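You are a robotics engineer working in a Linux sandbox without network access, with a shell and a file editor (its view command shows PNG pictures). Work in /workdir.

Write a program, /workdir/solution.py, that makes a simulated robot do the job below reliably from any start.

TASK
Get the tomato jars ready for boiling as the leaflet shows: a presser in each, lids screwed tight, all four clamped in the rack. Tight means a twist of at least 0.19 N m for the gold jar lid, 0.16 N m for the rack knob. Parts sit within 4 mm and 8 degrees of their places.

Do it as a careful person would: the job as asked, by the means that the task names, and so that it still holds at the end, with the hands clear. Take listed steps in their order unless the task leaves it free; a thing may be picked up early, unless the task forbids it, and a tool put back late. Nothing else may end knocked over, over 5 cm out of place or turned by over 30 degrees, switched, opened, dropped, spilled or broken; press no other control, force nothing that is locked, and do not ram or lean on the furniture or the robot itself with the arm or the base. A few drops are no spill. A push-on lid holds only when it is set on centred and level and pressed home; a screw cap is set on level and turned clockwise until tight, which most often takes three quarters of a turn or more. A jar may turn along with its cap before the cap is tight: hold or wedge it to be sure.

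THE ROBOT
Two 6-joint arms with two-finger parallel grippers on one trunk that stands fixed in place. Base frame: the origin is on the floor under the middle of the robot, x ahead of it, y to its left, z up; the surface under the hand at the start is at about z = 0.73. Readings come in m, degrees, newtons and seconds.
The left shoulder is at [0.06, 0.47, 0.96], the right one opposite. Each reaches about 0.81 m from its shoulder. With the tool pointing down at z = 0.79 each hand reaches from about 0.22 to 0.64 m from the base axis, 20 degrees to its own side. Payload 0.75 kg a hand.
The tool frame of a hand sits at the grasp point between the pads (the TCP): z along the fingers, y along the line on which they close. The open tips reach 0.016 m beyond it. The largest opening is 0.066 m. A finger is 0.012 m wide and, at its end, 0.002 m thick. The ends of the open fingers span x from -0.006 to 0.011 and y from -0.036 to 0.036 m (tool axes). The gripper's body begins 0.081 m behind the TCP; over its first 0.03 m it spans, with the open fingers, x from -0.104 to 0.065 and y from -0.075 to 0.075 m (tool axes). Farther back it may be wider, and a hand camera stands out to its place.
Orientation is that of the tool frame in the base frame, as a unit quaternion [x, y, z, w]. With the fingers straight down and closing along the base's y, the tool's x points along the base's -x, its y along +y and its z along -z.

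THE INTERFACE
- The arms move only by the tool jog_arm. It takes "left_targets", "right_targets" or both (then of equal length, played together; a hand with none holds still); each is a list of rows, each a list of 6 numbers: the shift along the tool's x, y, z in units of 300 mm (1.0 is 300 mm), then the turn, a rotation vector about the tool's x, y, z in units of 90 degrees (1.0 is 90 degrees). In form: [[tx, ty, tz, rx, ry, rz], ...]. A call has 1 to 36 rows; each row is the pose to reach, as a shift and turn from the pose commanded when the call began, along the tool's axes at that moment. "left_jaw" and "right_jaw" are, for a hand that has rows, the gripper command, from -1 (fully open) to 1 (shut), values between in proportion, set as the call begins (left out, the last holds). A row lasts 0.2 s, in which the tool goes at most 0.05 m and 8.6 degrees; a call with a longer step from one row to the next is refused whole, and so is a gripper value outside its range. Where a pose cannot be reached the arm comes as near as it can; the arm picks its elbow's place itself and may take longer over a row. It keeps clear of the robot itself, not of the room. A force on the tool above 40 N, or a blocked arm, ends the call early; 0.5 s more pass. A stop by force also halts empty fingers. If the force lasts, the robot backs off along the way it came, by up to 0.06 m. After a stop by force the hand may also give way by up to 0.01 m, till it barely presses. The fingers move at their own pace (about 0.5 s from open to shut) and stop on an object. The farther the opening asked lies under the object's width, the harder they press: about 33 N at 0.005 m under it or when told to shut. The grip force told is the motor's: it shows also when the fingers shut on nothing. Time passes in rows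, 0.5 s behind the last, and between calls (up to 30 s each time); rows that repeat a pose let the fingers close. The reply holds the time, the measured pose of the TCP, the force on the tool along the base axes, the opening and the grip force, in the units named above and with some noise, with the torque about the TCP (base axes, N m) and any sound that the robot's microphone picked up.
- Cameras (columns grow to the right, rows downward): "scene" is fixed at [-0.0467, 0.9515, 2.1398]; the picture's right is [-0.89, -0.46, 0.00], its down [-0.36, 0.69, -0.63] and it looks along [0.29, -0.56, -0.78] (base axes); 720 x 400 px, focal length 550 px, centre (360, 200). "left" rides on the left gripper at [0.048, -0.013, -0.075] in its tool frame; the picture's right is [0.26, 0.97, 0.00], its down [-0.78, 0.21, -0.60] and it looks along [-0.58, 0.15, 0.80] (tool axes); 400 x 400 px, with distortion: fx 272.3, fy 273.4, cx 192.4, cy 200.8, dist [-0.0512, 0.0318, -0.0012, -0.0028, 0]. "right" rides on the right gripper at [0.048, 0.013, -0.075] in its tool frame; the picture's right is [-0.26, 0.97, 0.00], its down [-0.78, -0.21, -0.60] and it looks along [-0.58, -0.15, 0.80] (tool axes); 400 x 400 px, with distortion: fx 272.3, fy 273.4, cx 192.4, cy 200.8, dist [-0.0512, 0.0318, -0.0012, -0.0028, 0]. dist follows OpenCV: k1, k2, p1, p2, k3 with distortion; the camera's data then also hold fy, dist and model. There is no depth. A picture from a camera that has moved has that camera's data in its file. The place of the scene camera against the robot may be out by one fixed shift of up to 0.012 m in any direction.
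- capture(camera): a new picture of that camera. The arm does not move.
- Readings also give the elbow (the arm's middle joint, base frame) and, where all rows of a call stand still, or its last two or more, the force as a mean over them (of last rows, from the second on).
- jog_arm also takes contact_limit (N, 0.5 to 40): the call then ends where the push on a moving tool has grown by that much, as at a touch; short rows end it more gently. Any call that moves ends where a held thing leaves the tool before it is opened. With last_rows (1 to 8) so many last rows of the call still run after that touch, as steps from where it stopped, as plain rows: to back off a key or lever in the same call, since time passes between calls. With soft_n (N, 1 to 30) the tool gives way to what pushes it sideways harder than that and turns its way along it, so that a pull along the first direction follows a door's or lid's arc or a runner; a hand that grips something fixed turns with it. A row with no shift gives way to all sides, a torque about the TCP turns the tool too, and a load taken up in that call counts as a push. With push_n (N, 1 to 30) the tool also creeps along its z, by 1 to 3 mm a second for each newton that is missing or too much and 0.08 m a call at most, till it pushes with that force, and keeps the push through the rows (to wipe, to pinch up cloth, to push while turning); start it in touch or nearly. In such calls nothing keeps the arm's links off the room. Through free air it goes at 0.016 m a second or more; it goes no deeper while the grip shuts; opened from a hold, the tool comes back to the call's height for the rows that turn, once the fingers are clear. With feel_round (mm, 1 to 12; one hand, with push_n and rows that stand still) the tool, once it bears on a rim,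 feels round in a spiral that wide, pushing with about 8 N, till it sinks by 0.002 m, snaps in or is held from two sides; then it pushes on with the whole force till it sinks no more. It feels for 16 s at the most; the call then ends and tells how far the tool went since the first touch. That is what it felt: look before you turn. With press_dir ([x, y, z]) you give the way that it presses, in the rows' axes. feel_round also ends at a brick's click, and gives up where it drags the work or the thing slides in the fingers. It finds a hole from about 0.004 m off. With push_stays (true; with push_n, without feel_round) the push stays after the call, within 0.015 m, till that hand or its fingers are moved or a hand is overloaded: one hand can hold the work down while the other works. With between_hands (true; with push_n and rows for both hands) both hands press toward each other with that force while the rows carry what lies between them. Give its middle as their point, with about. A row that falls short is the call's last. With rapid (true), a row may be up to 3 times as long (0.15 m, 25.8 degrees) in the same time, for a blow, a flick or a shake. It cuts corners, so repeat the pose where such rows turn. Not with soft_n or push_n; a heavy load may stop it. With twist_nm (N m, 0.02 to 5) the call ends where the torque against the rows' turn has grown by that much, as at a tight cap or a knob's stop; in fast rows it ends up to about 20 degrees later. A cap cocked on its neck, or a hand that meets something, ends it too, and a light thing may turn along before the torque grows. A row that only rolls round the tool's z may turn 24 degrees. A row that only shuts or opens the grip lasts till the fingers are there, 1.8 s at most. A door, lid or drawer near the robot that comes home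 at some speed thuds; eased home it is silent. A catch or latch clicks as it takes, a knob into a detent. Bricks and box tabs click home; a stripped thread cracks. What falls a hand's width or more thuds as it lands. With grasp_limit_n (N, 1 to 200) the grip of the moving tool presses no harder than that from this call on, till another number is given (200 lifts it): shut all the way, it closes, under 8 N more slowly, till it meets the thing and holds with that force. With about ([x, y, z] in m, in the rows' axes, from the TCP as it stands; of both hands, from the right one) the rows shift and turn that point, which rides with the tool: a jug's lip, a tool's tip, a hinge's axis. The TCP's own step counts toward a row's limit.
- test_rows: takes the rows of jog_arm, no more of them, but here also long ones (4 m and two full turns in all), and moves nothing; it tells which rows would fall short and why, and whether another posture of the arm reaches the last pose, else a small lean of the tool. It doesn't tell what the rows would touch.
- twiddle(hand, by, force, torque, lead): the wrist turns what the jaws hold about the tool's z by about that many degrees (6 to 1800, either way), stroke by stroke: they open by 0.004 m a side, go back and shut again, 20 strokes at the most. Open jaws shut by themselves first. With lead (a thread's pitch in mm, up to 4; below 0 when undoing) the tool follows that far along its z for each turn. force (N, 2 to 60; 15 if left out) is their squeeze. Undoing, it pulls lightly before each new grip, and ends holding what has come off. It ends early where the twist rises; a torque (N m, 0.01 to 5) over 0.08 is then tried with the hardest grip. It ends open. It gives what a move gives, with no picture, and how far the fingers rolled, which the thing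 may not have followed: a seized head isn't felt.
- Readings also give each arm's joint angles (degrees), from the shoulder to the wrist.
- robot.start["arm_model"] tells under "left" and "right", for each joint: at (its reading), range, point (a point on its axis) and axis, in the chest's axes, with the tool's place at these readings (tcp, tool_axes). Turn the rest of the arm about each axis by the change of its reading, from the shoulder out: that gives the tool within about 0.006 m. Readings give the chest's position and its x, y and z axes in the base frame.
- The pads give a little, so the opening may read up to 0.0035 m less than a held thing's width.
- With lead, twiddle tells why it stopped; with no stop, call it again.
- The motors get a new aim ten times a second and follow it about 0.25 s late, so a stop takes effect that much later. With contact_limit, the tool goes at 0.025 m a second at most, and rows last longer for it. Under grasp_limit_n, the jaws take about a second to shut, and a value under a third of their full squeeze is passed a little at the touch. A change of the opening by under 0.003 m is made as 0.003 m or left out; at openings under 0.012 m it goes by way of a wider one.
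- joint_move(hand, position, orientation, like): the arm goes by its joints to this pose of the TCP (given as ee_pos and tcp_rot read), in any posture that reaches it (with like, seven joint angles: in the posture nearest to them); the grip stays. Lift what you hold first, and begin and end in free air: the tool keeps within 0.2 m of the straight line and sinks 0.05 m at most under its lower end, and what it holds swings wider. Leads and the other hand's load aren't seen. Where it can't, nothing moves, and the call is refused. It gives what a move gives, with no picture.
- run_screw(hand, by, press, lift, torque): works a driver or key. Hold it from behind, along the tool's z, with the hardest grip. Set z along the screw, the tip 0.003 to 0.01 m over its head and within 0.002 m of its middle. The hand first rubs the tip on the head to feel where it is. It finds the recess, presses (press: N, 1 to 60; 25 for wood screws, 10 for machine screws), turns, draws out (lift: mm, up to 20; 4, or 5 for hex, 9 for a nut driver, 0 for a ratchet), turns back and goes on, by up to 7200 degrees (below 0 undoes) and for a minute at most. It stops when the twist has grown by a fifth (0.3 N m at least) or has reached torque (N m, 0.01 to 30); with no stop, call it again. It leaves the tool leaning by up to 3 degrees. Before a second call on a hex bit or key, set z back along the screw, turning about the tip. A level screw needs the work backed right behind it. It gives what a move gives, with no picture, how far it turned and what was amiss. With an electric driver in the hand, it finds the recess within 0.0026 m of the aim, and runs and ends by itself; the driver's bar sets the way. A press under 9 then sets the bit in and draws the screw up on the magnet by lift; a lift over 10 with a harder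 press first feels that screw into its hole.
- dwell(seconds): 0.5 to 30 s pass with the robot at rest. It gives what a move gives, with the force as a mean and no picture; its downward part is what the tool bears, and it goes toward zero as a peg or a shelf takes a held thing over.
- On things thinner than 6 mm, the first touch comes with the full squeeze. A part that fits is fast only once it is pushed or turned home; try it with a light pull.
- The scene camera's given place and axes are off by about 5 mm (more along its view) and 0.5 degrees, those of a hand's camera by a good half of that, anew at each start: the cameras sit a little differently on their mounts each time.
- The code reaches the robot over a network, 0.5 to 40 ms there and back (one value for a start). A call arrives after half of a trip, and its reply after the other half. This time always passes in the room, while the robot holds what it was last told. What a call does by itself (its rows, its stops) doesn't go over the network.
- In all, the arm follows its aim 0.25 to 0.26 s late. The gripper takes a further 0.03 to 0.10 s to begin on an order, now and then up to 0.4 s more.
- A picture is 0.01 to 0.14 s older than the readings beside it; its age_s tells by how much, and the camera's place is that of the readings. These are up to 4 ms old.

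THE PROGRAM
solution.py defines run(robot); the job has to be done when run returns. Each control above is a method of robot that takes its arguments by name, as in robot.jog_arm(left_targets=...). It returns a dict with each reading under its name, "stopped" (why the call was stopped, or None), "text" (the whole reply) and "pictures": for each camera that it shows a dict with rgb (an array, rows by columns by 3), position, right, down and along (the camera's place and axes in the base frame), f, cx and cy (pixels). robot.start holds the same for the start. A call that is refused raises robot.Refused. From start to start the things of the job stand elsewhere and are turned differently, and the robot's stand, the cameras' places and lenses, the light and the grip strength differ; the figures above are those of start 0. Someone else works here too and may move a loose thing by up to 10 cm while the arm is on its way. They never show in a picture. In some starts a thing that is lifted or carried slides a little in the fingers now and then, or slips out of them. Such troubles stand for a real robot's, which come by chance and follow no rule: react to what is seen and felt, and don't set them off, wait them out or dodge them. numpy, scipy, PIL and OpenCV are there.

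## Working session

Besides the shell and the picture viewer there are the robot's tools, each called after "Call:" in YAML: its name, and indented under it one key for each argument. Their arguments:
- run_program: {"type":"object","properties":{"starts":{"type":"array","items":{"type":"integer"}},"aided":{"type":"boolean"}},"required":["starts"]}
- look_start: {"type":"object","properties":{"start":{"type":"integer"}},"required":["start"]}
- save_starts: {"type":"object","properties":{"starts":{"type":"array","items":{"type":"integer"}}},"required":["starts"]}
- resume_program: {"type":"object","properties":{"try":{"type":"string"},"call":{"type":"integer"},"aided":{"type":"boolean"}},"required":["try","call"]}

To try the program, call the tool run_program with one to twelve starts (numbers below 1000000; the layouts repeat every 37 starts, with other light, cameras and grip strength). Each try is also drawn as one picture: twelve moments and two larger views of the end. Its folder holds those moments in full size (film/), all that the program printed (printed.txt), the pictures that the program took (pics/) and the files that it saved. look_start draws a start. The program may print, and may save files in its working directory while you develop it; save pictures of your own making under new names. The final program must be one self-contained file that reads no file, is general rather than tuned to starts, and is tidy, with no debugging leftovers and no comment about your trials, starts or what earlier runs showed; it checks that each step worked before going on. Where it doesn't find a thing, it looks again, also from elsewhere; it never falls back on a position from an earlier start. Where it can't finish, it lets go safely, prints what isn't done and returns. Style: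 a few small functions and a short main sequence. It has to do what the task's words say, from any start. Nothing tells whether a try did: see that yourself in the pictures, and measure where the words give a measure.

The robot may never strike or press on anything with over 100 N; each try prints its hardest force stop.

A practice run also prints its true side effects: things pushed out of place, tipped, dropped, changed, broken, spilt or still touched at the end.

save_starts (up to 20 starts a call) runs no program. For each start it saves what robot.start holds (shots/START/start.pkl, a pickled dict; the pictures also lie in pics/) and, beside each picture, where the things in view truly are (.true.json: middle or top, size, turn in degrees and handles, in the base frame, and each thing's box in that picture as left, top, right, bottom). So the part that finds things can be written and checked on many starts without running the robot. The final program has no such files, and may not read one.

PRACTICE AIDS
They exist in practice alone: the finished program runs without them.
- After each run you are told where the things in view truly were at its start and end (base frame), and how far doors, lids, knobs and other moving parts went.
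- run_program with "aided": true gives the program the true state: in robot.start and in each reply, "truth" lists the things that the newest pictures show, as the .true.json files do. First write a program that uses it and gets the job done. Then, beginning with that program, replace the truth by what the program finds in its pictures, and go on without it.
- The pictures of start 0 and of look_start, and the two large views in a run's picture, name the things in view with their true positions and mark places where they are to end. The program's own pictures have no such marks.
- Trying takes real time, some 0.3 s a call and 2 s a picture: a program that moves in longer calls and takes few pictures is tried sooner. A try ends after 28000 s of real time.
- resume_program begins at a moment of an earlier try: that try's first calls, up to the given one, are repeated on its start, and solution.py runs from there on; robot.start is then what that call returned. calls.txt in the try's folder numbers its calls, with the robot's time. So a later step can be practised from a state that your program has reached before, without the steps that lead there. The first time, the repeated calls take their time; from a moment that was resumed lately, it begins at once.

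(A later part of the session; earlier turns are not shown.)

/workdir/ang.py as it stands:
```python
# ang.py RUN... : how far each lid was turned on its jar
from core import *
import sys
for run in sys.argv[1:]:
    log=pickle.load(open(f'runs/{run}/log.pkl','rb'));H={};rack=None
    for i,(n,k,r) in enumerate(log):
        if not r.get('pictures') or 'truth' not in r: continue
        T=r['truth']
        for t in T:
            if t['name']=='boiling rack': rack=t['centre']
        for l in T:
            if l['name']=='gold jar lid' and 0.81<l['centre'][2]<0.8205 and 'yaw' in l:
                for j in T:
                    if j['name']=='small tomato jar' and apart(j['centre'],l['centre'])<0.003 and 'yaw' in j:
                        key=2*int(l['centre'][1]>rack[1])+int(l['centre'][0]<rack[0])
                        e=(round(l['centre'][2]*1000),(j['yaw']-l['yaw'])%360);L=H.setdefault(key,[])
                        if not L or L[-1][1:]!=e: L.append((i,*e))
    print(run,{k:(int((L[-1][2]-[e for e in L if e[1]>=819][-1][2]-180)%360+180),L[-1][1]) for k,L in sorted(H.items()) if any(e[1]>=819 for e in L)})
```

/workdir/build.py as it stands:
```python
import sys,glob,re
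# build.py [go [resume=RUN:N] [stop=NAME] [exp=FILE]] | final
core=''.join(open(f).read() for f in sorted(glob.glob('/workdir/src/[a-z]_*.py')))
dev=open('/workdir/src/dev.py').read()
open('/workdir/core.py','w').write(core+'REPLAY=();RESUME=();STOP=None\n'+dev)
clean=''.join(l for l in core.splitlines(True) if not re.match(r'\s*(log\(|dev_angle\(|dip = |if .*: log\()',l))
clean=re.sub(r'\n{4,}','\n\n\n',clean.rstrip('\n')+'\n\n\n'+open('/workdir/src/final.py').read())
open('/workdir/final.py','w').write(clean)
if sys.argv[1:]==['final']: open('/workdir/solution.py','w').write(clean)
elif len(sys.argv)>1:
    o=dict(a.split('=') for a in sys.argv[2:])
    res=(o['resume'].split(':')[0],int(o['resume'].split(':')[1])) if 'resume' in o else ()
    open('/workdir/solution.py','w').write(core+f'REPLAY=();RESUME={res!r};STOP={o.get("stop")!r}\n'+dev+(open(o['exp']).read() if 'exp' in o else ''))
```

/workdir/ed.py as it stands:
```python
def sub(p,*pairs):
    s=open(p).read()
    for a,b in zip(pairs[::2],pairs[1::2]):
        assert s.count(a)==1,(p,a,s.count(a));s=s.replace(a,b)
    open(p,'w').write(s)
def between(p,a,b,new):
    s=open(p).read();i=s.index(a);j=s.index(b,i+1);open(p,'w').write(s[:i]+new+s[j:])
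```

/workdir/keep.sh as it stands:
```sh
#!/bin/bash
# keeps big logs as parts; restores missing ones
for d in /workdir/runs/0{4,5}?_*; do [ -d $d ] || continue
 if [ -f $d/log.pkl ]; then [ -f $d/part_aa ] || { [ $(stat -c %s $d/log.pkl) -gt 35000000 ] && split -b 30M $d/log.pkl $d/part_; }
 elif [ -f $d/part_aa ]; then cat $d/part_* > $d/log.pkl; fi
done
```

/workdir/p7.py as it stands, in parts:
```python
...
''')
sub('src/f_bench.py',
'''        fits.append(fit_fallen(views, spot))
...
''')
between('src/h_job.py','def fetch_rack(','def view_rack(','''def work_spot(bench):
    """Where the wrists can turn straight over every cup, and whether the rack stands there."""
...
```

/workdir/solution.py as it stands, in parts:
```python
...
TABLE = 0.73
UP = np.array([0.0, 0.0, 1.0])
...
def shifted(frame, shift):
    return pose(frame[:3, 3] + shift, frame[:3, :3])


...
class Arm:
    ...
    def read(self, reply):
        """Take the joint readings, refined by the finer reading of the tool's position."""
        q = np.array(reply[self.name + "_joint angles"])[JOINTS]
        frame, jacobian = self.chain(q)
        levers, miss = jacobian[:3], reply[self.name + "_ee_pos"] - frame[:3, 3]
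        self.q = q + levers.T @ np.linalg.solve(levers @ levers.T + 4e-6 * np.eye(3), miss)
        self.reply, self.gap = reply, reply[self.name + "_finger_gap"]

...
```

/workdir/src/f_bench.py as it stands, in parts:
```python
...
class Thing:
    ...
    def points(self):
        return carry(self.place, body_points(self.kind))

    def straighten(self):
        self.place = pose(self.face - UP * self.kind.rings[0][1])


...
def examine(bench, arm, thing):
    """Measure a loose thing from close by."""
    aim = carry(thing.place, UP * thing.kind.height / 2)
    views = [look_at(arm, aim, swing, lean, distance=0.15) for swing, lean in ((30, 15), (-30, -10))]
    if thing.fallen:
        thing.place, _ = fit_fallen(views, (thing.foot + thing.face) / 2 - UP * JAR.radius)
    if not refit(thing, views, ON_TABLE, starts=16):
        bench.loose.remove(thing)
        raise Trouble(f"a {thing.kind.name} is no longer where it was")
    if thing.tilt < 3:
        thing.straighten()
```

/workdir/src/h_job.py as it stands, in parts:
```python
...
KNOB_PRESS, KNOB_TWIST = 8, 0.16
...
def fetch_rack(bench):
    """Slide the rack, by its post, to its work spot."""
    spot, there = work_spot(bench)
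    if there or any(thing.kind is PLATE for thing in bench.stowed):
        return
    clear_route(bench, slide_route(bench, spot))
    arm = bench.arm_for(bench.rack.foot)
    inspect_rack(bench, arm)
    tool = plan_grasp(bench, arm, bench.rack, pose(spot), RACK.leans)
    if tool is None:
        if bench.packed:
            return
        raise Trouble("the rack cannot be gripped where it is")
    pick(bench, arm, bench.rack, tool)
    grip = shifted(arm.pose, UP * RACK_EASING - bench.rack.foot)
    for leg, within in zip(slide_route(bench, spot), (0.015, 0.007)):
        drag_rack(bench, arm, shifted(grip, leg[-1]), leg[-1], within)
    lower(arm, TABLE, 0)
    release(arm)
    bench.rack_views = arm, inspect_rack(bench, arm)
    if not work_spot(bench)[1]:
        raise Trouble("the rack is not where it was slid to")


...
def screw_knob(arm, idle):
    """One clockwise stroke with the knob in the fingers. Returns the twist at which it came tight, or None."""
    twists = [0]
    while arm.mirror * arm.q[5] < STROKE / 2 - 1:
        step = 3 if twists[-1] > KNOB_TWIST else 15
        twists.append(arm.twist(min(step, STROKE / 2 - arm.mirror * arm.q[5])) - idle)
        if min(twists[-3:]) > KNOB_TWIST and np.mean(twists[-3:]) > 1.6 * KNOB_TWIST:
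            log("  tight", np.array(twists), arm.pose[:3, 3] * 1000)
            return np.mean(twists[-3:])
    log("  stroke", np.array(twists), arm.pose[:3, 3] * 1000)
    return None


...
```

```bash
cd /workdir; bash keep.sh >/dev/null 2>&1; awk '/TEST shifted 20/{f=1} f' runs/048_start38/log.txt | cut -c1-150 | head -40; echo; grep -B8 -A12 -m1 "does not slide" runs/048_start82/log.txt | cut -c1-130; echo; grep -E "friction|stroke|tight \[" runs/048_start{39,55}/log.txt | cut -c18-260
```

```text
987 TEST shifted 20 [ 58.96 -16.2    0.  ]
987 == tighten_knob []
991 rack [357.15   5.34] 0.14
997 rack [379.88   9.39] 0.93
1001 rack [379.84   9.52] 0.97
1001   fit knob [379.74  10.63 845.14] 0.2 0.18 0.13
1001 TROUBLE a knob is no longer on its thread
1036 rack [379.81   9.82] 0.81
1036 survey [('k', 537, -43)]
1036 == tighten_knob []
1040 rack [379.83  10.35] 0.96
1044   fit knob [538.32 -42.29 723.87] 1.1 0.73 0.95
1044   plan [10.56 24.  ]
1050   fit knob [538.72 -42.38 723.18] 0.3 0.64 0.68
1066 TROUBLE the right arm does not get where it should
1104 rack [379.75  10.03] 0.84
1104 survey [('k', 537, -42)]
1104 == tighten_knob []
1108 rack [380.    10.49] 0.99
1112   fit knob [538.61 -41.98 723.51] 2.0 0.73 0.87
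1112   plan [ 8.12 24.  ]
1126   fit knob [538.58 -41.58 722.99] 0.2 0.61 0.62
1139 TROUBLE the right arm was stopped: stopped in row 3 (right hand): the force on the tool passed its limit at 42 N (the readings are from after the
1177 rack [379.78  10.1 ] 0.82
1177 survey [('k', 537, -42)]
1177 == tighten_knob []
1181 rack [379.85  10.3 ] 0.99
1185   fit knob [538.17 -42.62 724.16] 1.2 0.71 0.92
1185   plan [ 8.19 24.  ]
1189   fit knob [538.34 -41.92 723.11] 0.2 0.64 0.68
1205 TROUBLE the right arm does not get where it should
1244 rack [379.68  10.28] 0.86
1244 survey [('k', 528, -38)]
1244 == tighten_knob []
1248 rack [380.36  11.14] 0.93
1252   fit knob [529.08 -38.52 723.94] 1.0 0.73 0.89
1252   plan [ 4.83 20.  ]
1255   fit knob [528.52 -38.72 723.63] 0.1 0.76 0.7
1268 TROUBLE the right arm does not get where it should
1307 rack [379.55  10.  ] 0.85

70 survey [('c', 654, -279), ('j', 701, 278), ('j', 530, 251), ('j', 610, 193), ('j', 621, 310), ('l', 592, -420), ('l', 542, -323
70 done looking over the table 69s
70 == pack ['jar', 0]
74 rack [539.2  -45.17] 0.95
74   plan [26.44 28.  ]
77 rack [538.43 -45.1 ] 0.98
80   gripped 7.4 [3.14 0.25 5.67]
81   slid [399.21 -52.55 730.  ] [454.84 -50.56 731.35] [-3.1, -4.1, -1.1]
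81 TROUBLE the rack does not slide
119 rack [495.39 -48.51] 0.82
119 survey [('c', 654, -279), ('j', 530, 252), ('j', 701, 278), ('j', 611, 193), ('j', 622, 310), ('l', 592, -420), ('l', 541, -32
119 == pack ['jar', 0]
123 rack [495.35 -48.5 ] 0.96
123   plan [27.46 20.  ]
126 rack [494.54 -48.71] 0.97
130   gripped 7.4 [ 4.02 -0.22  5.78]
131   slid [398.27 -44.35 730.  ] [402.34 -53.38 728.3 ] [11.0, 10.3, -8.4]
132   slid [302.   0. 730.] [294.03  -3.44 728.  ] [2.1, 1.8, -13.0]
133   slid [302.   0. 730.] [300.94   1.96 732.36] [-6.1, -12.4, -4.2]
140 rack [306.02   9.35] 0.88
145 rack [305.28  11.45] 0.94

log.txt:1066   friction 0.137
log.txt:1115   friction 0.143
log.txt:1141   stroke [ 0.    0.06  0.06  0.02  0.05 -0.01  0.07 -0.03  0.03 -0.01  0.03 -0.01 -0.   -0.    0.01  0.02  0.06  0.07  0.11  0.01  0.07  0.07  0.08] [310.7  -35.24 864.81]
log.txt:1172   stroke [ 0.    0.04  0.06  0.05  0.05  0.03  0.03  0.05  0.06  0.02  0.06  0.02  0.01 -0.03  0.06  0.01  0.07  0.02  0.04  0.05  0.02 -0.    0.04] [310.67 -34.58 865.69]
log.txt:1203   stroke [ 0.    0.04  0.04  0.02  0.01  0.02 -0.    0.02 -0.02  0.02  0.02  0.08  0.03  0.06  0.08  0.02  0.03  0.05  0.05  0.01  0.01 -0.   -0.02] [310.86 -34.31 867.24]
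log.txt:1236   stroke [ 0.   -0.    0.02 -0.01 -0.    0.02  0.06  0.06  0.08  0.07  0.02  0.07  0.03  0.04 -0.    0.06  0.04  0.04 -0.03  0.04  0.03  0.02  0.03] [311.08 -33.75 865.33]
log.txt:1265   stroke [ 0.    0.07  0.05  0.08  0.02  0.07  0.06  0.05  0.06  0.03  0.07  0.09  0.01  0.02  0.07  0.05  0.04 -0.01  0.03  0.04  0.08  0.05  0.02] [310.65 -34.58 863.9 ]
log.txt:1295   stroke [ 0.    0.01 -0.    0.05  0.02  0.03  0.07  0.03  0.05  0.04  0.04  0.06  0.04  0.02  0.05  0.05  0.04  0.07  0.02  0.02  0.03 -0.01  0.01] [310.96 -33.95 863.14]
log.txt:1320   tight [ 0.    0.04  0.1   0.03  0.08 -0.    0.04  0.04  0.01  0.07  0.07  0.05  0.06  0.19  0.16  0.46  0.66  0.75] [310.44 -34.64 864.77]
log.txt:1133   friction 0.1
log.txt:1160   stroke [0.   0.07 0.08 0.15 0.05 0.07 0.12 0.07 0.04 0.03 0.03 0.01 0.05 0.04 0.08 0.01 0.09 0.1  0.1  0.11 0.08 0.1  0.05] [ 303.48 -116.34  864.48]
log.txt:1193   stroke [ 0.    0.02  0.06  0.07  0.04  0.04  0.11  0.12  0.09  0.14  0.11  0.08  0.1   0.08  0.1   0.07  0.13  0.1   0.1   0.07  0.07  0.06 -0.01] [ 303.6  -115.85  864.98]
log.txt:1227   stroke [0.   0.04 0.04 0.13 0.15 0.11 0.14 0.12 0.2  0.1  0.11 0.08 0.08 0.02 0.11 0.13 0.1  0.03 0.03 0.03 0.12 0.04 0.06 0.13] [ 303.71 -115.63  866.79]
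log.txt:1256   stroke [ 0.    0.08 -0.01  0.11  0.13  0.06  0.16  0.14  0.07  0.13  0.1   0.07  0.05  0.07  0.09  0.12  0.1   0.14  0.07  0.06  0.12  0.04  0.11] [ 303.51 -115.93  865.06]
log.txt:1285   stroke [0.   0.09 0.02 0.09 0.05 0.01 0.12 0.08 0.04 0.05 0.06 0.1  0.08 0.07 0.1  0.09 0.1  0.11 0.03 0.09 0.04 0.08 0.08] [ 303.85 -115.32  864.57]
log.txt:1317   stroke [0.   0.02 0.12 0.14 0.12 0.11 0.1  0.11 0.11 0.13 0.14 0.16 0.06 0.13 0.07 0.12 0.06 0.04 0.01 0.01 0.12 0.11 0.14] [ 303.89 -115.48  864.85]
log.txt:1342   tight [0.   0.04 0.06 0.04 0.05 0.01 0.13 0.14 0.12 0.13 0.13 0.12 0.15 0.2  0.16 0.29 0.34 0.56] [ 302.6  -116.06  865.64]
```

```bash
cd /workdir && python ang.py 048_start{38,39,49,82,44,55} 2>&1 | tail -8; for s in 38 39 49 44 55; do awk '/done jar 1/{exit} /slid/' runs/048_start$s/log.txt | cut -c1-100; done
```

```text
048_start38 {0: (352, 815), 1: (357, 815), 2: (352, 815), 3: (352, 815)}
048_start39 {0: (357, 815), 1: (354, 815), 2: (352, 815), 3: (351, 815)}
048_start49 {0: (353, 815), 1: (360, 815), 2: (352, 815), 3: (351, 815)}
048_start82 {0: (354, 815), 1: (349, 815), 2: (349, 815), 3: (350, 815)}
048_start44 {0: (349, 815), 1: (350, 815), 2: (352, 815), 3: (356, 815)}
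048_start55 {0: (354, 815), 1: (353, 815), 2: (354, 815), 3: (352, 815)}
82   slid [499.06   7.7  730.  ] [511.45  -4.37 730.31] [17.2, 13.6, -4.3]
83   slid [499.06   7.7  730.  ] [482.74  19.68 730.24] [2.3, 3.0, -3.7]
84   slid [499.06   7.7  730.  ] [488.42  15.97 730.02] [-14.6, -12.8, -0.4]
85   slid [302.   0. 730.] [316.77  -9.99 729.18] [8.0, 11.5, -10.4]
86   slid [302.   0. 730.] [299.15  -1.56 729.33] [-2.7, -9.3, -2.3]
83   slid [395.24 -40.7  730.  ] [396.95 -47.57 727.34] [12.0, 10.6, -7.1]
84   slid [300.   0. 730.] [290.08  -2.18 727.71] [0.5, -0.5, -13.6]
85   slid [300.   0. 730.] [297.78   1.82 730.98] [-6.6, -12.6, -3.5]
86   slid [319.98   1.31 730.  ] [330.8   11.05 730.01] [10.5, -12.3, -5.7]
87   slid [300.   0. 730.] [291.4    0.25 730.04] [7.2, -13.5, -9.0]
88   slid [300.   0. 730.] [292.73   0.28 730.37] [-6.7, 13.6, -1.1]
89   slid [300.   0. 730.] [296.12  -1.21 730.06] [-7.6, 12.6, -1.6]
83   slid [308.58 -80.05 730.  ] [313.12 -86.21 729.9 ] [10.3, 10.9, -7.1]
84   slid [300. -46. 730.] [294.97 -48.01 731.94] [-6.6, -14.2, -5.4]
88   slid [309.06 -86.5  730.  ] [310.6  -93.95 729.13] [8.8, 8.5, -2.1]
89   slid [300. -38. 730.] [293.43 -38.54 733.79] [-5.2, -12.3, -4.2]
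```

```bash
cd /workdir && cat > p8.py <<'E'
from ed import *
sub('src/f_bench.py','''    if thing.tilt < 3:
        thing.straighten()
''','''    if thing.tilt < 3:
        thing.straighten()
    thing.place = shifted(thing.place, UP * max(TABLE - 0.0025 - thing.points[:, 2].min(), 0))
''')
sub('src/h_job.py','(0.015, 0.007))','(0.025, 0.007))',
'''        step = 3 if twists[-1] > KNOB_TWIST else 15
''','''        step = 3 if max(twists[-2:]) > KNOB_TWIST else 12
''',
'''        if min(twists[-3:]) > KNOB_TWIST and np.mean(twists[-3:]) > 1.6 * KNOB_TWIST:
''','''        steady = min(twists[-3:]) > KNOB_TWIST and np.mean(twists[-3:]) > 1.6 * KNOB_TWIST
        if steady or twists[-1] > 2.6 * KNOB_TWIST:
''','''            return np.mean(twists[-3:])
''','''            return twists[-1]
''')
E
python p8.py && python build.py go && python -c "import ast;ast.parse(open('solution.py').read())"; grep -hE "fit (presser|lid|jar|knob|clamp)" runs/04[0468]_*/log.txt | python3 -c "
import sys,re,numpy as np
Z=[[float(v) for v in re.findall(r'-?\d+\.\d*',l)] for l in sys.stdin];Z=np.array([z[2] for z in Z if len(z)==6 and z[4]>.5 and z[2]<734]);print(len(Z),np.percentile(Z,[0,2,5,10,25,50,90]))"; rm -f runs/04[0-5]*/part_*
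```

```text
206 [722.99  723.511 728.335 729.28  730.02  730.44  731.84 ]
```

Call:
run_program:
  starts: [74,77,78,79,83,87,89,93,95,97,98,99]
  aided: true

```text
start 74: the program ran to its end; ended at 1592 s after 799 calls; force stops 0; side effects: none; picture: runs/049_start74/film.png
truly, at the start (base frame, m): boiling rack middle [0.456, -0.041, 0.794], turned -93.0 degrees; small tomato jar middle [0.481, 0.145, 0.779], turned -45.0 degrees; jar presser middle [0.402, 0.113, 0.746], turned -90.0 degrees; small tomato jar middle [0.591, 0.274, 0.779], turned 78.0 degrees; jar presser middle [0.309, 0.285, 0.738], turned 3.0 degrees; small tomato jar middle [0.634, 0.146, 0.779], turned 171.0 degrees; jar presser middle [0.386, 0.323, 0.746], turned -43.0 degrees; small tomato jar middle [0.488, 0.314, 0.779], turned -77.0 degrees; jar presser middle [0.275, 0.18, 0.738], turned -7.0 degrees; clamp plate middle [0.595, -0.251, 0.748], turned -92.0 degrees; gold jar lid middle [0.403, -0.304, 0.744], turned 41.0 degrees; gold jar lid middle [0.252, -0.263, 0.736], turned 178.0 degrees; gold jar lid middle [0.56, -0.376, 0.744], turned 90.0 degrees; gold jar lid middle [0.489, -0.306, 0.744], turned -92.0 degrees; rack knob middle [0.468, -0.21, 0.748], turned -93.0 degrees; jar lid board middle [0.513, -0.302, 0.734], turned -92.0 degrees
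truly, at the end (base frame, m): 
Trouble: the rack does not slide
Trouble: a lid does not sit right
Trouble: a lid is no longer where it was
Trouble: a lid does not go into its seat
Trouble: a lid does not go into its seat
Trouble: a lid does not go into its seat
Trouble: a lid does not go into its seat
Not done: lid 3

start 77: the program ran to its end; ended at 1911 s after 1076 calls; force stops 0; side effects: none; picture: runs/049_start77/film.png
truly, at the start (base frame, m): boiling rack middle [0.462, 0.016, 0.794], turned -1.0 degrees; small tomato jar middle [0.475, 0.18, 0.779], turned -90.0 degrees; jar presser middle [0.652, 0.282, 0.746], turned -6.0 degrees; small tomato jar middle [0.558, 0.244, 0.779], turned -118.0 degrees; jar presser middle [0.402, 0.231, 0.746], turned -90.0 degrees; small tomato jar middle [0.6, 0.351, 0.779], turned 93.0 degrees; jar presser middle [0.367, 0.325, 0.744], turned -138.0 degrees; small tomato jar middle [0.51, 0.365, 0.779], turned 144.0 degrees; jar presser middle [0.32, 0.233, 0.738], turned 6.0 degrees; clamp plate middle [0.594, -0.2, 0.748], turned -90.0 degrees; gold jar lid middle [0.405, -0.17, 0.744], turned -90.0 degrees; gold jar lid middle [0.386, -0.332, 0.744], turned 69.0 degrees; gold jar lid middle [0.487, -0.17, 0.744], turned -90.0 degrees; gold jar lid middle [0.595, -0.328, 0.744], turned 126.0 degrees; rack knob middle [0.465, -0.34, 0.748], turned -90.0 degrees; tomato jar board middle [0.515, 0.265, 0.734], turned -90.0 degrees
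truly, at the end (base frame, m): boiling rack middle [0.295, -0.004, 0.794], turned -2.0 degrees; small tomato jar middle [0.246, -0.047, 0.778], turned 50.0 degrees; small tomato jar middle [0.344, 0.04, 0.778], turned 42.0 degrees; small tomato jar middle [0.252, 0.043, 0.778], turned -86.0 degrees; small tomato jar middle [0.338, -0.051, 0.778], turned -170.0 degrees; clamp plate middle [0.295, -0.003, 0.832], turned -47.0 degrees; gold jar lid middle [0.246, -0.047, 0.815], turned 170.0 degrees; gold jar lid middle [0.338, -0.051, 0.815], turned 1.0 degrees; gold jar lid middle [0.344, 0.04, 0.815], turned 179.0 degrees; gold jar lid middle [0.252, 0.043, 0.815], turned 67.0 degrees; rack knob middle [0.295, -0.004, 0.852], turned -32.0 degrees; tomato jar board middle [0.515, 0.265, 0.734], turned -90.0 degrees; jar lid board middle [0.515, -0.255, 0.734], turned -90.0 degrees
Lid 1 is tight at 0.27 N m.
Lid 2 is tight at 0.27 N m.
Lid 3 is tight at 0.25 N m.
Lid 4 is tight at 0.26 N m.
The knob is tight at 0.31 N m.

start 78: the program ran to its end; ended at 2079 s after 1175 calls; force stops 2, the hardest at 40 N; side effects: none; picture: runs/049_start78/film.png
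truly, at the start (base frame, m): boiling rack middle [0.446, -0.037, 0.794], turned -90.0 degrees; small tomato jar middle [0.482, 0.121, 0.779], turned -107.0 degrees; jar presser middle [0.363, 0.111, 0.743], turned 73.0 degrees; small tomato jar middle [0.566, 0.318, 0.779], turned -99.0 degrees; jar presser middle [0.271, 0.229, 0.738], turned 127.0 degrees; small tomato jar middle [0.608, 0.197, 0.779], turned -52.0 degrees; jar presser middle [0.402, 0.249, 0.746], turned -90.0 degrees; small tomato jar middle [0.491, 0.221, 0.779], turned 35.0 degrees; jar presser middle [0.36, 0.32, 0.743], turned -127.0 degrees; clamp plate middle [0.594, -0.25, 0.748], turned -90.0 degrees; gold jar lid middle [0.405, -0.22, 0.744], turned -90.0 degrees; gold jar lid middle [0.258, -0.342, 0.736], turned -47.0 degrees; gold jar lid middle [0.487, -0.22, 0.744], turned -90.0 degrees; gold jar lid middle [0.585, -0.36, 0.744], turned -130.0 degrees; rack knob middle [0.465, -0.39, 0.748], turned -90.0 degrees; tomato jar board middle [0.515, 0.215, 0.734], turned -90.0 degrees
truly, at the end (base frame, m): boiling rack middle [0.303, 0.004, 0.794], turned -87.0 degrees; small tomato jar middle [0.346, 0.053, 0.778], turned 73.0 degrees; small tomato jar middle [0.259, -0.042, 0.778], turned 115.0 degrees; small tomato jar middle [0.257, 0.048, 0.778], turned 35.0 degrees; small tomato jar middle [0.352, -0.038, 0.778], turned 88.0 degrees; clamp plate middle [0.304, 0.005, 0.832], turned -46.0 degrees; gold jar lid middle [0.259, -0.042, 0.815], turned 171.0 degrees; gold jar lid middle [0.352, -0.038, 0.815], turned 151.0 degrees; gold jar lid middle [0.346, 0.053, 0.815], turned 178.0 degrees; gold jar lid middle [0.257, 0.048, 0.815], turned 101.0 degrees; rack knob middle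 [0.303, 0.004, 0.852], turned -35.0 degrees; tomato jar board middle [0.515, 0.215, 0.734], turned -90.0 degrees; jar lid board middle [0.515, -0.305, 0.734], turned -90.0 degrees
Trouble: a presser is no longer where it was
Lid 1 is tight at 0.28 N m.
Lid 2 is tight at 0.25 N m.
Lid 3 is tight at 0.25 N m.
Lid 4 is tight at 0.25 N m.
The knob is tight at 0.33 N m.

start 79: the program ran to its end; ended at 2087 s after 1155 calls; force stops 0; side effects: none; picture: runs/049_start79/film.png
truly, at the start (base frame, m): boiling rack middle [0.51, -0.093, 0.794], turned -92.0 degrees; small tomato jar middle [0.634, 0.257, 0.779], turned -9.0 degrees; jar presser middle [0.547, 0.082, 0.746], turned -174.0 degrees; small tomato jar middle [0.553, 0.166, 0.779], turned 77.0 degrees; jar presser middle [0.353, 0.283, 0.738], turned 161.0 degrees; small tomato jar middle [0.671, 0.098, 0.779], turned -11.0 degrees; jar presser middle [0.452, 0.199, 0.746], turned -90.0 degrees; small tomato jar middle [0.409, 0.123, 0.776], turned -125.0 degrees; jar presser middle [0.429, 0.281, 0.746], turned 174.0 degrees; clamp plate middle [0.641, -0.335, 0.748], turned 89.0 degrees; gold jar lid middle [0.455, -0.27, 0.744], turned -90.0 degrees; gold jar lid middle [0.404, -0.392, 0.741], turned -52.0 degrees; gold jar lid middle [0.537, -0.27, 0.744], turned -90.0 degrees; gold jar lid middle [0.583, -0.451, 0.744], turned 94.0 degrees; rack knob middle [0.515, -0.44, 0.748], turned -90.0 degrees; jar lid board middle [0.565, -0.355, 0.734], turned -90.0 degrees
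truly, at the end (base frame, m): boiling rack middle [0.308, 0.005, 0.794], turned -90.0 degrees; small tomato jar middle [0.355, 0.05, 0.778], turned -165.0 degrees; small tomato jar middle [0.262, -0.039, 0.778], turned -22.0 degrees; small tomato jar middle [0.264, 0.05, 0.778], turned 149.0 degrees; small tomato jar middle [0.354, -0.04, 0.778], turned -98.0 degrees; clamp plate middle [0.308, 0.005, 0.832], turned 136.0 degrees; gold jar lid middle [0.262, -0.039, 0.815], turned -174.0 degrees; gold jar lid middle [0.354, -0.04, 0.815], turned -102.0 degrees; gold jar lid middle [0.355, 0.05, 0.815], turned -172.0 degrees; gold jar lid middle [0.264, 0.05, 0.815], turned 53.0 degrees; rack knob middle [0.308, 0.005, 0.852], turned -17.0 degrees; jar lid board middle [0.565, -0.355, 0.734], turned -90.0 degrees; tomato jar board middle [0.565, 0.165, 0.734], turned -90.0 degrees
Trouble: the rack does not slide
Lid 1 is tight at 0.25 N m.
Lid 2 is tight at 0.29 N m.
Lid 3 is tight at 0.23 N m.
Lid 4 is tight at 0.32 N m.
The knob is tight at 0.33 N m.

start 83: the program ran to its end; ended at 1169 s after 600 calls; force stops 0; side effects: none; picture: runs/049_start83/film.png
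truly, at the start (base frame, m): boiling rack middle [0.48, 0.105, 0.794], turned -90.0 degrees; small tomato jar middle [0.499, 0.288, 0.779], turned -167.0 degrees; jar presser middle [0.369, 0.275, 0.745], turned -83.0 degrees; small tomato jar middle [0.511, 0.427, 0.779], turned 68.0 degrees; jar presser middle [0.339, 0.335, 0.738], turned 94.0 degrees; small tomato jar middle [0.605, 0.46, 0.779], turned 154.0 degrees; jar presser middle [0.376, 0.487, 0.746], turned 87.0 degrees; small tomato jar middle [0.613, 0.363, 0.779], turned 87.0 degrees; jar presser middle [0.294, 0.415, 0.738], turned -28.0 degrees; clamp plate middle [0.592, -0.099, 0.748], turned -88.0 degrees; gold jar lid middle [0.388, -0.243, 0.744], turned -83.0 degrees; gold jar lid middle [0.208, -0.056, 0.736], turned -27.0 degrees; gold jar lid middle [0.593, -0.248, 0.744], turned 67.0 degrees; gold jar lid middle [0.483, -0.114, 0.744], turned -158.0 degrees; rack knob middle [0.469, -0.244, 0.748], turned -88.0 degrees; tomato jar board middle [0.515, 0.365, 0.734], turned -90.0 degrees
truly, at the end (base frame, m): boiling rack middle [0.302, 0.048, 0.794], turned -85.0 degrees; small tomato jar middle [0.26, -0.004, 0.778], turned 128.0 degrees; jar presser middle [0.249, 0.089, 0.807], turned -131.0 degrees; small tomato jar middle [0.354, 0.006, 0.778], turned 21.0 degrees; jar presser middle [0.26, -0.005, 0.807], turned 54.0 degrees; small tomato jar middle [0.344, 0.096, 0.778], turned 113.0 degrees; jar presser middle [0.345, 0.096, 0.807], turned 23.0 degrees; small tomato jar middle [0.251, 0.088, 0.778], turned 37.0 degrees; jar presser middle [0.352, 0.007, 0.807], turned -67.0 degrees; clamp plate middle [0.592, -0.099, 0.748], turned -88.0 degrees; gold jar lid middle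 [0.354, 0.006, 0.819], turned -33.0 degrees; gold jar lid middle [0.208, -0.056, 0.736], turned -27.0 degrees; gold jar lid middle [0.592, -0.248, 0.744], turned 67.0 degrees; gold jar lid middle [0.483, -0.114, 0.744], turned -158.0 degrees; rack knob middle [0.469, -0.244, 0.748], turned -88.0 degrees; tomato jar board middle [0.515, 0.365, 0.734], turned -90.0 degrees
Trouble: a lid cannot be gripped where it is
Trouble: a lid cannot be gripped where it is
Trouble: a lid cannot be gripped where it is
Trouble: a lid cannot be gripped where it is
Trouble: a lid cannot be gripped where it is
Trouble: a lid cannot be gripped where it is
Not done: lid 2

start 87: the program ran to its end; ended at 2158 s after 1197 calls; force stops 1, the hardest at 42 N; side effects: none; picture: runs/049_start87/film.png
truly, at the start (base frame, m): boiling rack middle [0.48, 0.005, 0.794], turned -90.0 degrees; small tomato jar middle [0.388, 0.162, 0.779], turned -107.0 degrees; jar presser middle [0.628, 0.266, 0.746], turned 5.0 degrees; small tomato jar middle [0.507, 0.27, 0.779], turned 85.0 degrees; jar presser middle [0.344, 0.383, 0.738], turned -29.0 degrees; small tomato jar middle [0.605, 0.166, 0.779], turned -95.0 degrees; jar presser middle [0.402, 0.299, 0.746], turned -90.0 degrees; small tomato jar middle [0.506, 0.36, 0.779], turned -23.0 degrees; jar presser middle [0.288, 0.302, 0.738], turned -156.0 degrees; clamp plate middle [0.594, -0.2, 0.748], turned -90.0 degrees; gold jar lid middle [0.461, -0.254, 0.744], turned 168.0 degrees; gold jar lid middle [0.317, -0.277, 0.736], turned 109.0 degrees; gold jar lid middle [0.487, -0.17, 0.744], turned -90.0 degrees; gold jar lid middle [0.554, -0.355, 0.744], turned -126.0 degrees; rack knob middle [0.465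, -0.34, 0.748], turned -90.0 degrees; jar lid board middle [0.515, -0.255, 0.734], turned -90.0 degrees
truly, at the end (base frame, m): boiling rack middle [0.301, -0.002, 0.794], turned -118.0 degrees; small tomato jar middle [0.32, -0.063, 0.778], turned 169.0 degrees; small tomato jar middle [0.364, 0.017, 0.778], turned -46.0 degrees; small tomato jar middle [0.239, -0.023, 0.778], turned 59.0 degrees; clamp plate middle [0.301, -0.002, 0.832], turned -44.0 degrees; gold jar lid middle [0.239, -0.023, 0.815], turned 34.0 degrees; gold jar lid middle [0.32, -0.063, 0.815], turned -79.0 degrees; gold jar lid middle [0.28, 0.061, 0.815], turned 174.0 degrees; gold jar lid middle [0.364, 0.017, 0.815], turned 153.0 degrees; rack knob middle [0.301, -0.002, 0.852], turned -35.0 degrees; tomato jar board middle [0.515, 0.265, 0.734], turned -90.0 degrees; jar lid board middle [0.515, -0.255, 0.734], turned -90.0 degrees
Trouble: the rack does not slide
Trouble: the rack does not slide
Lid 1 is tight at 0.21 N m.
Lid 2 is tight at 0.24 N m.
Lid 3 is tight at 0.27 N m.
Lid 4 is tight at 0.27 N m.
The knob is tight at 0.32 N m.

start 89: the program ran to its end; ended at 2006 s after 1136 calls; force stops 1, the hardest at 44 N; side effects: none; picture: runs/049_start89/film.png
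truly, at the start (base frame, m): boiling rack middle [0.488, 0.003, 0.794], turned -88.0 degrees; small tomato jar middle [0.475, 0.18, 0.779], turned -90.0 degrees; small tomato jar middle [0.487, 0.267, 0.779], turned 19.0 degrees; jar presser middle [0.31, 0.365, 0.738], turned 14.0 degrees; small tomato jar middle [0.608, 0.189, 0.779], turned 119.0 degrees; jar presser middle [0.29, 0.282, 0.738], turned 155.0 degrees; jar presser middle [0.402, 0.367, 0.746], turned -90.0 degrees; clamp plate middle [0.603, -0.277, 0.748], turned -178.0 degrees; gold jar lid middle [0.414, -0.157, 0.744], turned 8.0 degrees; gold jar lid middle [0.37, -0.281, 0.743], turned 112.0 degrees; gold jar lid middle [0.487, -0.17, 0.744], turned -90.0 degrees; gold jar lid middle [0.491, -0.26, 0.744], turned -90.0 degrees; rack knob middle [0.465, -0.34, 0.748], turned -90.0 degrees; jar lid board middle [0.515, -0.255, 0.734], turned -90.0 degrees; orange t-shirt middle [0.627, 0.558, 0.767], its own corners (two of the hem, then the upper outer ends) [[0.559, 0.556, 0.738], [0.615, 0.56, 0.737], [0.66, 0.463, 0.737], [0.572, 0.635, 0.737]], the middle of its top edge [0.73, 0.547, 0.738], 21% lying open
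truly, at the end (base frame, m): boiling rack middle [0.301, -0.002, 0.794], turned -85.0 degrees; small tomato jar middle [0.344, 0.047, 0.778], turned 100.0 degrees; small tomato jar middle [0.352, -0.045, 0.778], turned 114.0 degrees; small tomato jar middle [0.252, 0.038, 0.778], turned -9.0 degrees; small tomato jar middle [0.26, -0.054, 0.778], turned -92.0 degrees; clamp plate middle [0.302, -0.001, 0.832], turned -130.0 degrees; gold jar lid middle [0.26, -0.054, 0.815], turned -63.0 degrees; gold jar lid middle [0.352, -0.045, 0.815], turned 82.0 degrees; gold jar lid middle [0.252, 0.038, 0.815], turned -162.0 degrees; gold jar lid middle [0.344, 0.047, 0.815], turned -158.0 degrees; rack knob middle [0.301, -0.002, 0.852], turned -38.0 degrees; tomato jar board middle [0.515, 0.265, 0.734], turned -90.0 degrees; jar lid board middle [0.515, -0.255, 0.734], turned -90.0 degrees
Trouble: a presser is no longer where it was
Lid 1 is tight at 0.26 N m.
Lid 2 is tight at 0.27 N m.
Lid 3 is tight at 0.25 N m.
Lid 4 is tight at 0.27 N m.
The knob is tight at 0.29 N m.

start 93: the program ran to its end; ended at 2037 s after 1138 calls; force stops 1, the hardest at 40 N; side effects: none; picture: runs/049_start93/film.png
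truly, at the start (base frame, m): boiling rack middle [0.48, 0.005, 0.794], turned -90.0 degrees; small tomato jar middle [0.615, 0.239, 0.779], turned -86.0 degrees; jar presser middle [0.402, 0.163, 0.746], turned -90.0 degrees; small tomato jar middle [0.496, 0.326, 0.779], turned -104.0 degrees; jar presser middle [0.394, 0.258, 0.746], turned -141.0 degrees; small tomato jar middle [0.569, 0.154, 0.779], turned 13.0 degrees; jar presser middle [0.295, 0.3, 0.738], turned -76.0 degrees; small tomato jar middle [0.604, 0.368, 0.779], turned 77.0 degrees; jar presser middle [0.378, 0.357, 0.746], turned 105.0 degrees; clamp plate middle [0.597, -0.254, 0.748], turned 1.0 degrees; gold jar lid middle [0.266, -0.193, 0.736], turned 54.0 degrees; gold jar lid middle [0.382, -0.351, 0.744], turned 150.0 degrees; gold jar lid middle [0.487, -0.17, 0.744], turned -90.0 degrees; gold jar lid middle [0.538, -0.374, 0.744], turned 122.0 degrees; rack knob middle [0.465, -0.34, 0.748], turned -90.0 degrees; jar lid board middle [0.515, -0.255, 0.734], turned -90.0 degrees
truly, at the end (base frame, m): boiling rack middle [0.307, -0.004, 0.794], turned -93.0 degrees; small tomato jar middle [0.265, 0.044, 0.778], turned 102.0 degrees; small tomato jar middle [0.351, -0.05, 0.778], turned -138.0 degrees; small tomato jar middle [0.357, 0.04, 0.778], turned -165.0 degrees; small tomato jar middle [0.259, -0.046, 0.778], turned 26.0 degrees; clamp plate middle [0.308, -0.004, 0.832], turned 42.0 degrees; gold jar lid middle [0.351, -0.05, 0.815], turned 151.0 degrees; gold jar lid middle [0.259, -0.046, 0.815], turned 69.0 degrees; gold jar lid middle [0.265, 0.044, 0.815], turned -165.0 degrees; gold jar lid middle [0.357, 0.04, 0.815], turned 38.0 degrees; rack knob middle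 [0.307, -0.004, 0.852], turned -37.0 degrees; tomato jar board middle [0.515, 0.265, 0.734], turned -90.0 degrees; jar lid board middle [0.515, -0.257, 0.734], turned -90.0 degrees
Trouble: the rack does not slide
Lid 1 is tight at 0.24 N m.
Lid 2 is tight at 0.26 N m.
Lid 3 is tight at 0.24 N m.
Lid 4 is tight at 0.24 N m.
The knob is tight at 0.33 N m.

start 95: the program ran to its end; ended at 1923 s after 1109 calls; force stops 1, the hardest at 43 N; side effects: none; picture: runs/049_start95/film.png
truly, at the start (base frame, m): boiling rack middle [0.491, 0.015, 0.794], turned -90.0 degrees; small tomato jar middle [0.475, 0.18, 0.779], turned -90.0 degrees; jar presser middle [0.402, 0.163, 0.746], turned -90.0 degrees; small tomato jar middle [0.52, 0.296, 0.779], turned 129.0 degrees; jar presser middle [0.29, 0.25, 0.738], turned 78.0 degrees; small tomato jar middle [0.565, 0.18, 0.779], turned -90.0 degrees; jar presser middle [0.279, 0.322, 0.738], turned 141.0 degrees; small tomato jar middle [0.651, 0.265, 0.779], turned -99.0 degrees; jar presser middle [0.377, 0.34, 0.746], turned -18.0 degrees; clamp plate middle [0.602, -0.236, 0.748], turned 11.0 degrees; gold jar lid middle [0.405, -0.17, 0.744], turned -90.0 degrees; gold jar lid middle [0.381, -0.31, 0.744], turned -69.0 degrees; gold jar lid middle [0.492, -0.19, 0.744], turned -92.0 degrees; gold jar lid middle [0.551, -0.376, 0.744], turned -170.0 degrees; rack knob middle [0.465, -0.34, 0.748], turned -90.0 degrees; tomato jar board middle [0.515, 0.265, 0.734], turned -90.0 degrees
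truly, at the end (base frame, m): boiling rack middle [0.297, 0.0, 0.794], turned -91.0 degrees; small tomato jar middle [0.25, -0.047, 0.778], turned 41.0 degrees; small tomato jar middle [0.342, -0.046, 0.778], turned 165.0 degrees; jar presser middle [0.251, -0.048, 0.807], turned -128.0 degrees; small tomato jar middle [0.346, 0.044, 0.778], turned 90.0 degrees; small tomato jar middle [0.254, 0.046, 0.778], turned 55.0 degrees; clamp plate middle [0.298, 0.0, 0.832], turned 52.0 degrees; gold jar lid middle [0.25, -0.047, 0.815], turned 119.0 degrees; gold jar lid middle [0.342, -0.046, 0.815], turned -135.0 degrees; gold jar lid middle [0.254, 0.046, 0.815], turned -162.0 degrees; gold jar lid middle [0.346, 0.044, 0.815], turned 125.0 degrees; rack knob middle [0.297, 0.0, 0.852], turned -37.0 degrees; tomato jar board middle [0.515, 0.265, 0.734], turned -90.0 degrees; jar lid board middle [0.515, -0.255, 0.734], turned -90.0 degrees
Lid 1 is tight at 0.23 N m.
Lid 2 is tight at 0.27 N m.
Lid 3 is tight at 0.27 N m.
Lid 4 is tight at 0.29 N m.
The knob is tight at 0.35 N m.

start 97: the program ran to its end; ended at 1927 s after 1064 calls; force stops 0; side effects: none; picture: runs/049_start97/film.png
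truly, at the start (base frame, m): boiling rack middle [0.542, 0.004, 0.794], turned 0.0 degrees; small tomato jar middle [0.493, 0.17, 0.779], turned 177.0 degrees; jar presser middle [0.371, 0.17, 0.745], turned 98.0 degrees; small tomato jar middle [0.538, 0.294, 0.779], turned 49.0 degrees; jar presser middle [0.341, 0.239, 0.738], turned -22.0 degrees; small tomato jar middle [0.59, 0.166, 0.779], turned 113.0 degrees; jar presser middle [0.384, 0.36, 0.746], turned 81.0 degrees; small tomato jar middle [0.636, 0.318, 0.779], turned 72.0 degrees; jar presser middle [0.305, 0.328, 0.738], turned 44.0 degrees; clamp plate middle [0.594, -0.2, 0.748], turned -90.0 degrees; gold jar lid middle [0.405, -0.17, 0.744], turned -90.0 degrees; gold jar lid middle [0.363, -0.311, 0.742], turned 122.0 degrees; gold jar lid middle [0.487, -0.17, 0.744], turned -90.0 degrees; gold jar lid middle [0.587, -0.334, 0.744], turned 145.0 degrees; rack knob middle [0.465, -0.34, 0.748], turned -90.0 degrees; tomato jar board middle [0.515, 0.264, 0.734], turned -90.0 degrees
truly, at the end (base frame, m): boiling rack middle [0.29, -0.01, 0.794], turned 8.0 degrees; small tomato jar middle [0.25, -0.061, 0.778], turned 82.0 degrees; small tomato jar middle [0.342, -0.048, 0.778], turned 52.0 degrees; small tomato jar middle [0.24, 0.028, 0.778], turned 0.0 degrees; small tomato jar middle [0.331, 0.041, 0.778], turned -111.0 degrees; clamp plate middle [0.29, -0.011, 0.832], turned -49.0 degrees; gold jar lid middle [0.25, -0.061, 0.815], turned 172.0 degrees; gold jar lid middle [0.342, -0.048, 0.815], turned 0.0 degrees; gold jar lid middle [0.331, 0.041, 0.815], turned -180.0 degrees; gold jar lid middle [0.24, 0.028, 0.815], turned 104.0 degrees; rack knob middle [0.29, -0.01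, 0.852], turned -43.0 degrees; tomato jar board middle [0.515, 0.264, 0.734], turned -90.0 degrees; jar lid board middle [0.515, -0.255, 0.734], turned -90.0 degrees
Lid 1 is tight at 0.25 N m.
Lid 2 is tight at 0.28 N m.
Lid 3 is tight at 0.23 N m.
Lid 4 is tight at 0.26 N m.
The knob is tight at 0.33 N m.

start 98: the program ran to its end; ended at 2000 s after 1120 calls; force stops 1, the hardest at 41 N; side effects: none; picture: runs/049_start98/film.png
truly, at the start (base frame, m): boiling rack middle [0.468, 0.007, 0.794], turned -90.0 degrees; small tomato jar middle [0.412, 0.164, 0.779], turned 64.0 degrees; jar presser middle [0.582, 0.352, 0.746], turned -103.0 degrees; small tomato jar middle [0.612, 0.282, 0.779], turned -13.0 degrees; jar presser middle [0.281, 0.298, 0.738], turned -88.0 degrees; small tomato jar middle [0.518, 0.216, 0.779], turned 19.0 degrees; jar presser middle [0.405, 0.282, 0.746], turned 95.0 degrees; small tomato jar middle [0.515, 0.358, 0.779], turned 91.0 degrees; jar presser middle [0.402, 0.367, 0.746], turned -90.0 degrees; clamp plate middle [0.594, -0.2, 0.748], turned -90.0 degrees; gold jar lid middle [0.361, -0.34, 0.742], turned -49.0 degrees; gold jar lid middle [0.385, -0.234, 0.744], turned -47.0 degrees; gold jar lid middle [0.487, -0.17, 0.744], turned -90.0 degrees; gold jar lid middle [0.478, -0.251, 0.744], turned -138.0 degrees; rack knob middle [0.465, -0.34, 0.748], turned -90.0 degrees; tomato jar board middle [0.515, 0.265, 0.734], turned -90.0 degrees
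truly, at the end (base frame, m): boiling rack middle [0.304, -0.008, 0.794], turned -91.0 degrees; small tomato jar middle [0.349, -0.054, 0.778], turned 123.0 degrees; small tomato jar middle [0.257, 0.039, 0.778], turned 161.0 degrees; small tomato jar middle [0.352, 0.037, 0.778], turned -176.0 degrees; jar presser middle [0.257, -0.054, 0.807], turned -75.0 degrees; small tomato jar middle [0.257, -0.052, 0.778], turned -115.0 degrees; jar presser middle [0.351, 0.038, 0.807], turned 95.0 degrees; clamp plate middle [0.304, -0.008, 0.832], turned -45.0 degrees; gold jar lid middle [0.349, -0.054, 0.815], turned -178.0 degrees; gold jar lid middle [0.257, -0.052, 0.815], turned -143.0 degrees; gold jar lid middle [0.257, 0.039, 0.815], turned -169.0 degrees; gold jar lid middle [0.352, 0.037, 0.815], turned 132.0 degrees; rack knob middle [0.304, -0.008, 0.852], turned -34.0 degrees; tomato jar board middle [0.515, 0.265, 0.734], turned -90.0 degrees; jar lid board middle [0.515, -0.255, 0.734], turned -90.0 degrees
Trouble: a presser is no longer where it was
Lid 1 is tight at 0.28 N m.
Lid 2 is tight at 0.27 N m.
Lid 3 is tight at 0.24 N m.
Lid 4 is tight at 0.23 N m.
The knob is tight at 0.33 N m.

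start 99: the program ran to its end; ended at 2202 s after 1265 calls; force stops 3, the hardest at 43 N; side effects: none; picture: runs/049_start99/film.png
truly, at the start (base frame, m): boiling rack middle [0.476, -0.004, 0.794], turned -91.0 degrees; small tomato jar middle [0.488, 0.162, 0.779], turned 17.0 degrees; jar presser middle [0.413, 0.158, 0.746], turned -11.0 degrees; small tomato jar middle [0.475, 0.28, 0.779], turned -90.0 degrees; jar presser middle [0.402, 0.231, 0.746], turned -90.0 degrees; small tomato jar middle [0.565, 0.18, 0.779], turned -90.0 degrees; jar presser middle [0.308, 0.251, 0.738], turned 170.0 degrees; small tomato jar middle [0.589, 0.338, 0.779], turned -24.0 degrees; jar presser middle [0.402, 0.367, 0.746], turned -90.0 degrees; clamp plate middle [0.623, -0.319, 0.748], turned -5.0 degrees; gold jar lid middle [0.258, -0.158, 0.736], turned -99.0 degrees; gold jar lid middle [0.409, -0.26, 0.744], turned -90.0 degrees; gold jar lid middle [0.59, -0.182, 0.744], turned 176.0 degrees; gold jar lid middle [0.47, -0.158, 0.744], turned 75.0 degrees; rack knob middle [0.465, -0.34, 0.748], turned -90.0 degrees; jar lid board middle [0.515, -0.255, 0.734], turned -90.0 degrees
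truly, at the end (base frame, m): boiling rack middle [0.293, 0.01, 0.794], turned -96.0 degrees; small tomato jar middle [0.242, -0.03, 0.778], turned 141.0 degrees; small tomato jar middle [0.334, -0.039, 0.778], turned -42.0 degrees; small tomato jar middle [0.251, 0.061, 0.778], turned 107.0 degrees; small tomato jar middle [0.345, 0.05, 0.778], turned 54.0 degrees; clamp plate middle [0.294, 0.01, 0.832], turned 45.0 degrees; gold jar lid middle [0.334, -0.039, 0.815], turned 53.0 degrees; gold jar lid middle [0.242, -0.03, 0.815], turned 178.0 degrees; gold jar lid middle [0.251, 0.061, 0.815], turned 121.0 degrees; gold jar lid middle [0.345, 0.05, 0.815], turned -94.0 degrees; rack knob middle [0.293, 0.01, 0.852], turned -37.0 degrees; jar lid board middle [0.515, -0.255, 0.734], turned -90.0 degrees; tomato jar board middle [0.515, 0.265, 0.734], turned -90.0 degrees
Trouble: a presser is no longer where it was
Trouble: a presser does not go all the way down
Lid 1 is tight at 0.29 N m.
Lid 2 is tight at 0.28 N m.
Lid 3 is tight at 0.26 N m.
Lid 4 is tight at 0.30 N m.
The knob is tight at 0.32 N m.
```

```bash
cd /workdir; bash keep.sh >/dev/null 2>&1; awk '/done presser 4/{f=1} f' runs/049_start74/log.txt | cut -c1-130 | head -75
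```

```text
376 done presser 4 47s
376 == pack ['lid', 0]
381 rack [302.37   3.57] 0.96
385   fit lid [ 253.63 -265.01  730.52] 1.8 0.95 0.98
385   plan [27.45  0.  ]
390   fit lid [ 253.99 -265.02  731.14] 0.2 0.98 0.89
397   gripped 54.9 [ 3.97  0.01 10.12]
400   held [ 0.65  0.09 -1.   -0.22  0.56  0.  ] 0.94
401   watch [ 0.38  1.74 -0.31] 0.95
403   over [-0.12  0.76 11.44]
404   down [0.17 1.42 1.56] [-0.2, -0.3, 8.1]
410 rack [302.07   3.75] 0.92
410   fit lid [353.16 -37.68 813.3 ] 0.5 0.93 0.97
410 done lid 1 60s
410 == pack ['lid', 1]
414   fit lid [ 404.49 -304.93  738.51] 1.5 0.92 0.99
414   plan [29.96  0.  ]
417   fit lid [ 404.37 -305.55  738.89] 0.3 0.96 0.98
423   gripped 55.0 [ 1.44  0.01 11.74]
426   held [-0.9  -0.61  0.63  0.37  0.45  0.  ] 0.99
427   watch [ 0.51  1.71 -0.12] 0.94
429   over [ 0.45  0.47 11.69]
430   down [ 0.94  1.21 -0.39] [0.7, 1.8, 6.2]
436 rack [302.25   3.53] 0.9
436   fit lid [259.17 -45.74 813.31] 0.6 0.86 0.98
436 done lid 2 44s
436 == pack ['lid', 2]
440   fit lid [ 490.95 -307.17  738.32] 1.4 0.95 0.99
440   plan [27.89 16.  ]
443   fit lid [ 491.   -308.26  738.96] 0.8 0.9 0.89
446   gripped 55.4 [ 5.12 -0.01 11.16]
450   held [-2.72 -0.44  0.88 -0.01  0.56  0.  ] 0.99
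451   watch [0.21 2.12 0.05] 0.93
453   over [-0.68 -0.39  9.92]
454   down [1.19 0.01 1.8 ] [-4.4, -5.2, 7.8]
461 rack [302.26   3.61] 0.94
461   fit lid [341.72  54.14 808.79] 6.8 0.58 0.12
461 TROUBLE a lid does not sit right
497 rack [302.2    4.31] 0.92
497 survey [('l', 344, 52), ('c', 595, -251), ('l', 561, -376), ('k', 469, -211)]
497 == pack ['lid', 2]
502 rack [302.67   4.64] 0.98
506   fit lid [344.32  53.85 803.4 ] 15.9 0.67 0.0
506 TROUBLE a lid is no longer where it was
541 rack [302.26   4.37] 0.9
541 survey [('c', 595, -251), ('l', 561, -376), ('l', 384, 108), ('k', 469, -211)]
541 == pack ['lid', 2]
546 rack [302.61   4.82] 0.85
550   fit lid [385.07 109.25 738.57] 5.3 0.86 0.77
550   plan [27.69  4.  ]
553   fit lid [386.06 108.97 739.13] 4.8 0.74 0.48
557   gripped 55.2 [ 2.89 -0.06 11.9 ]
560   held [ 0.67 -0.33 -1.32 -1.09  1.09  0.  ] 0.79
561   watch [-0.5  -1.49  0.1 ] 0.93
563   over [-0.43 -0.46 10.86]
564   caught [346.42  50.76 819.47]
566   held [ 0.6   0.11 -2.82 -0.2   0.95  0.  ] 0.98
566 TROUBLE a lid does not go into its seat
574   held [-0.04  0.05  0.17 -0.12 -0.08  0.  ] 0.97
614 rack [302.15   4.36] 0.91
614 survey [('c', 595, -251), ('l', 562, -376), ('l', 298, 269), ('k', 469, -211)]
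614 == pack ['lid', 2]
619 rack [302.69   4.77] 0.97
623   fit lid [299.09 270.05 730.18] 5.0 0.86 0.76
623   plan [29.56  0.  ]
628   fit lid [298.79 269.72 729.95] 5.7 0.76 0.6
631   gripped 54.4 [ 3.08 -0.   10.69]
634   held [-3.59  0.41 -0.96 -0.05 -2.59  0.  ] 0.85
635   watch [-0.77 -1.38  0.17] 0.94
637   over [-0.   -0.59 10.24]
638   caught [348.2   52.73 820.21]
640   held [ 2.69 -0.24 -2.05  1.29  1.31  0.  ] 0.96
640 TROUBLE a lid does not go into its seat
647   held [ 0.11 -0.04 -0.02 -0.14  0.18 -0.  ] 0.99
687 rack [302.15   4.21] 0.92
```

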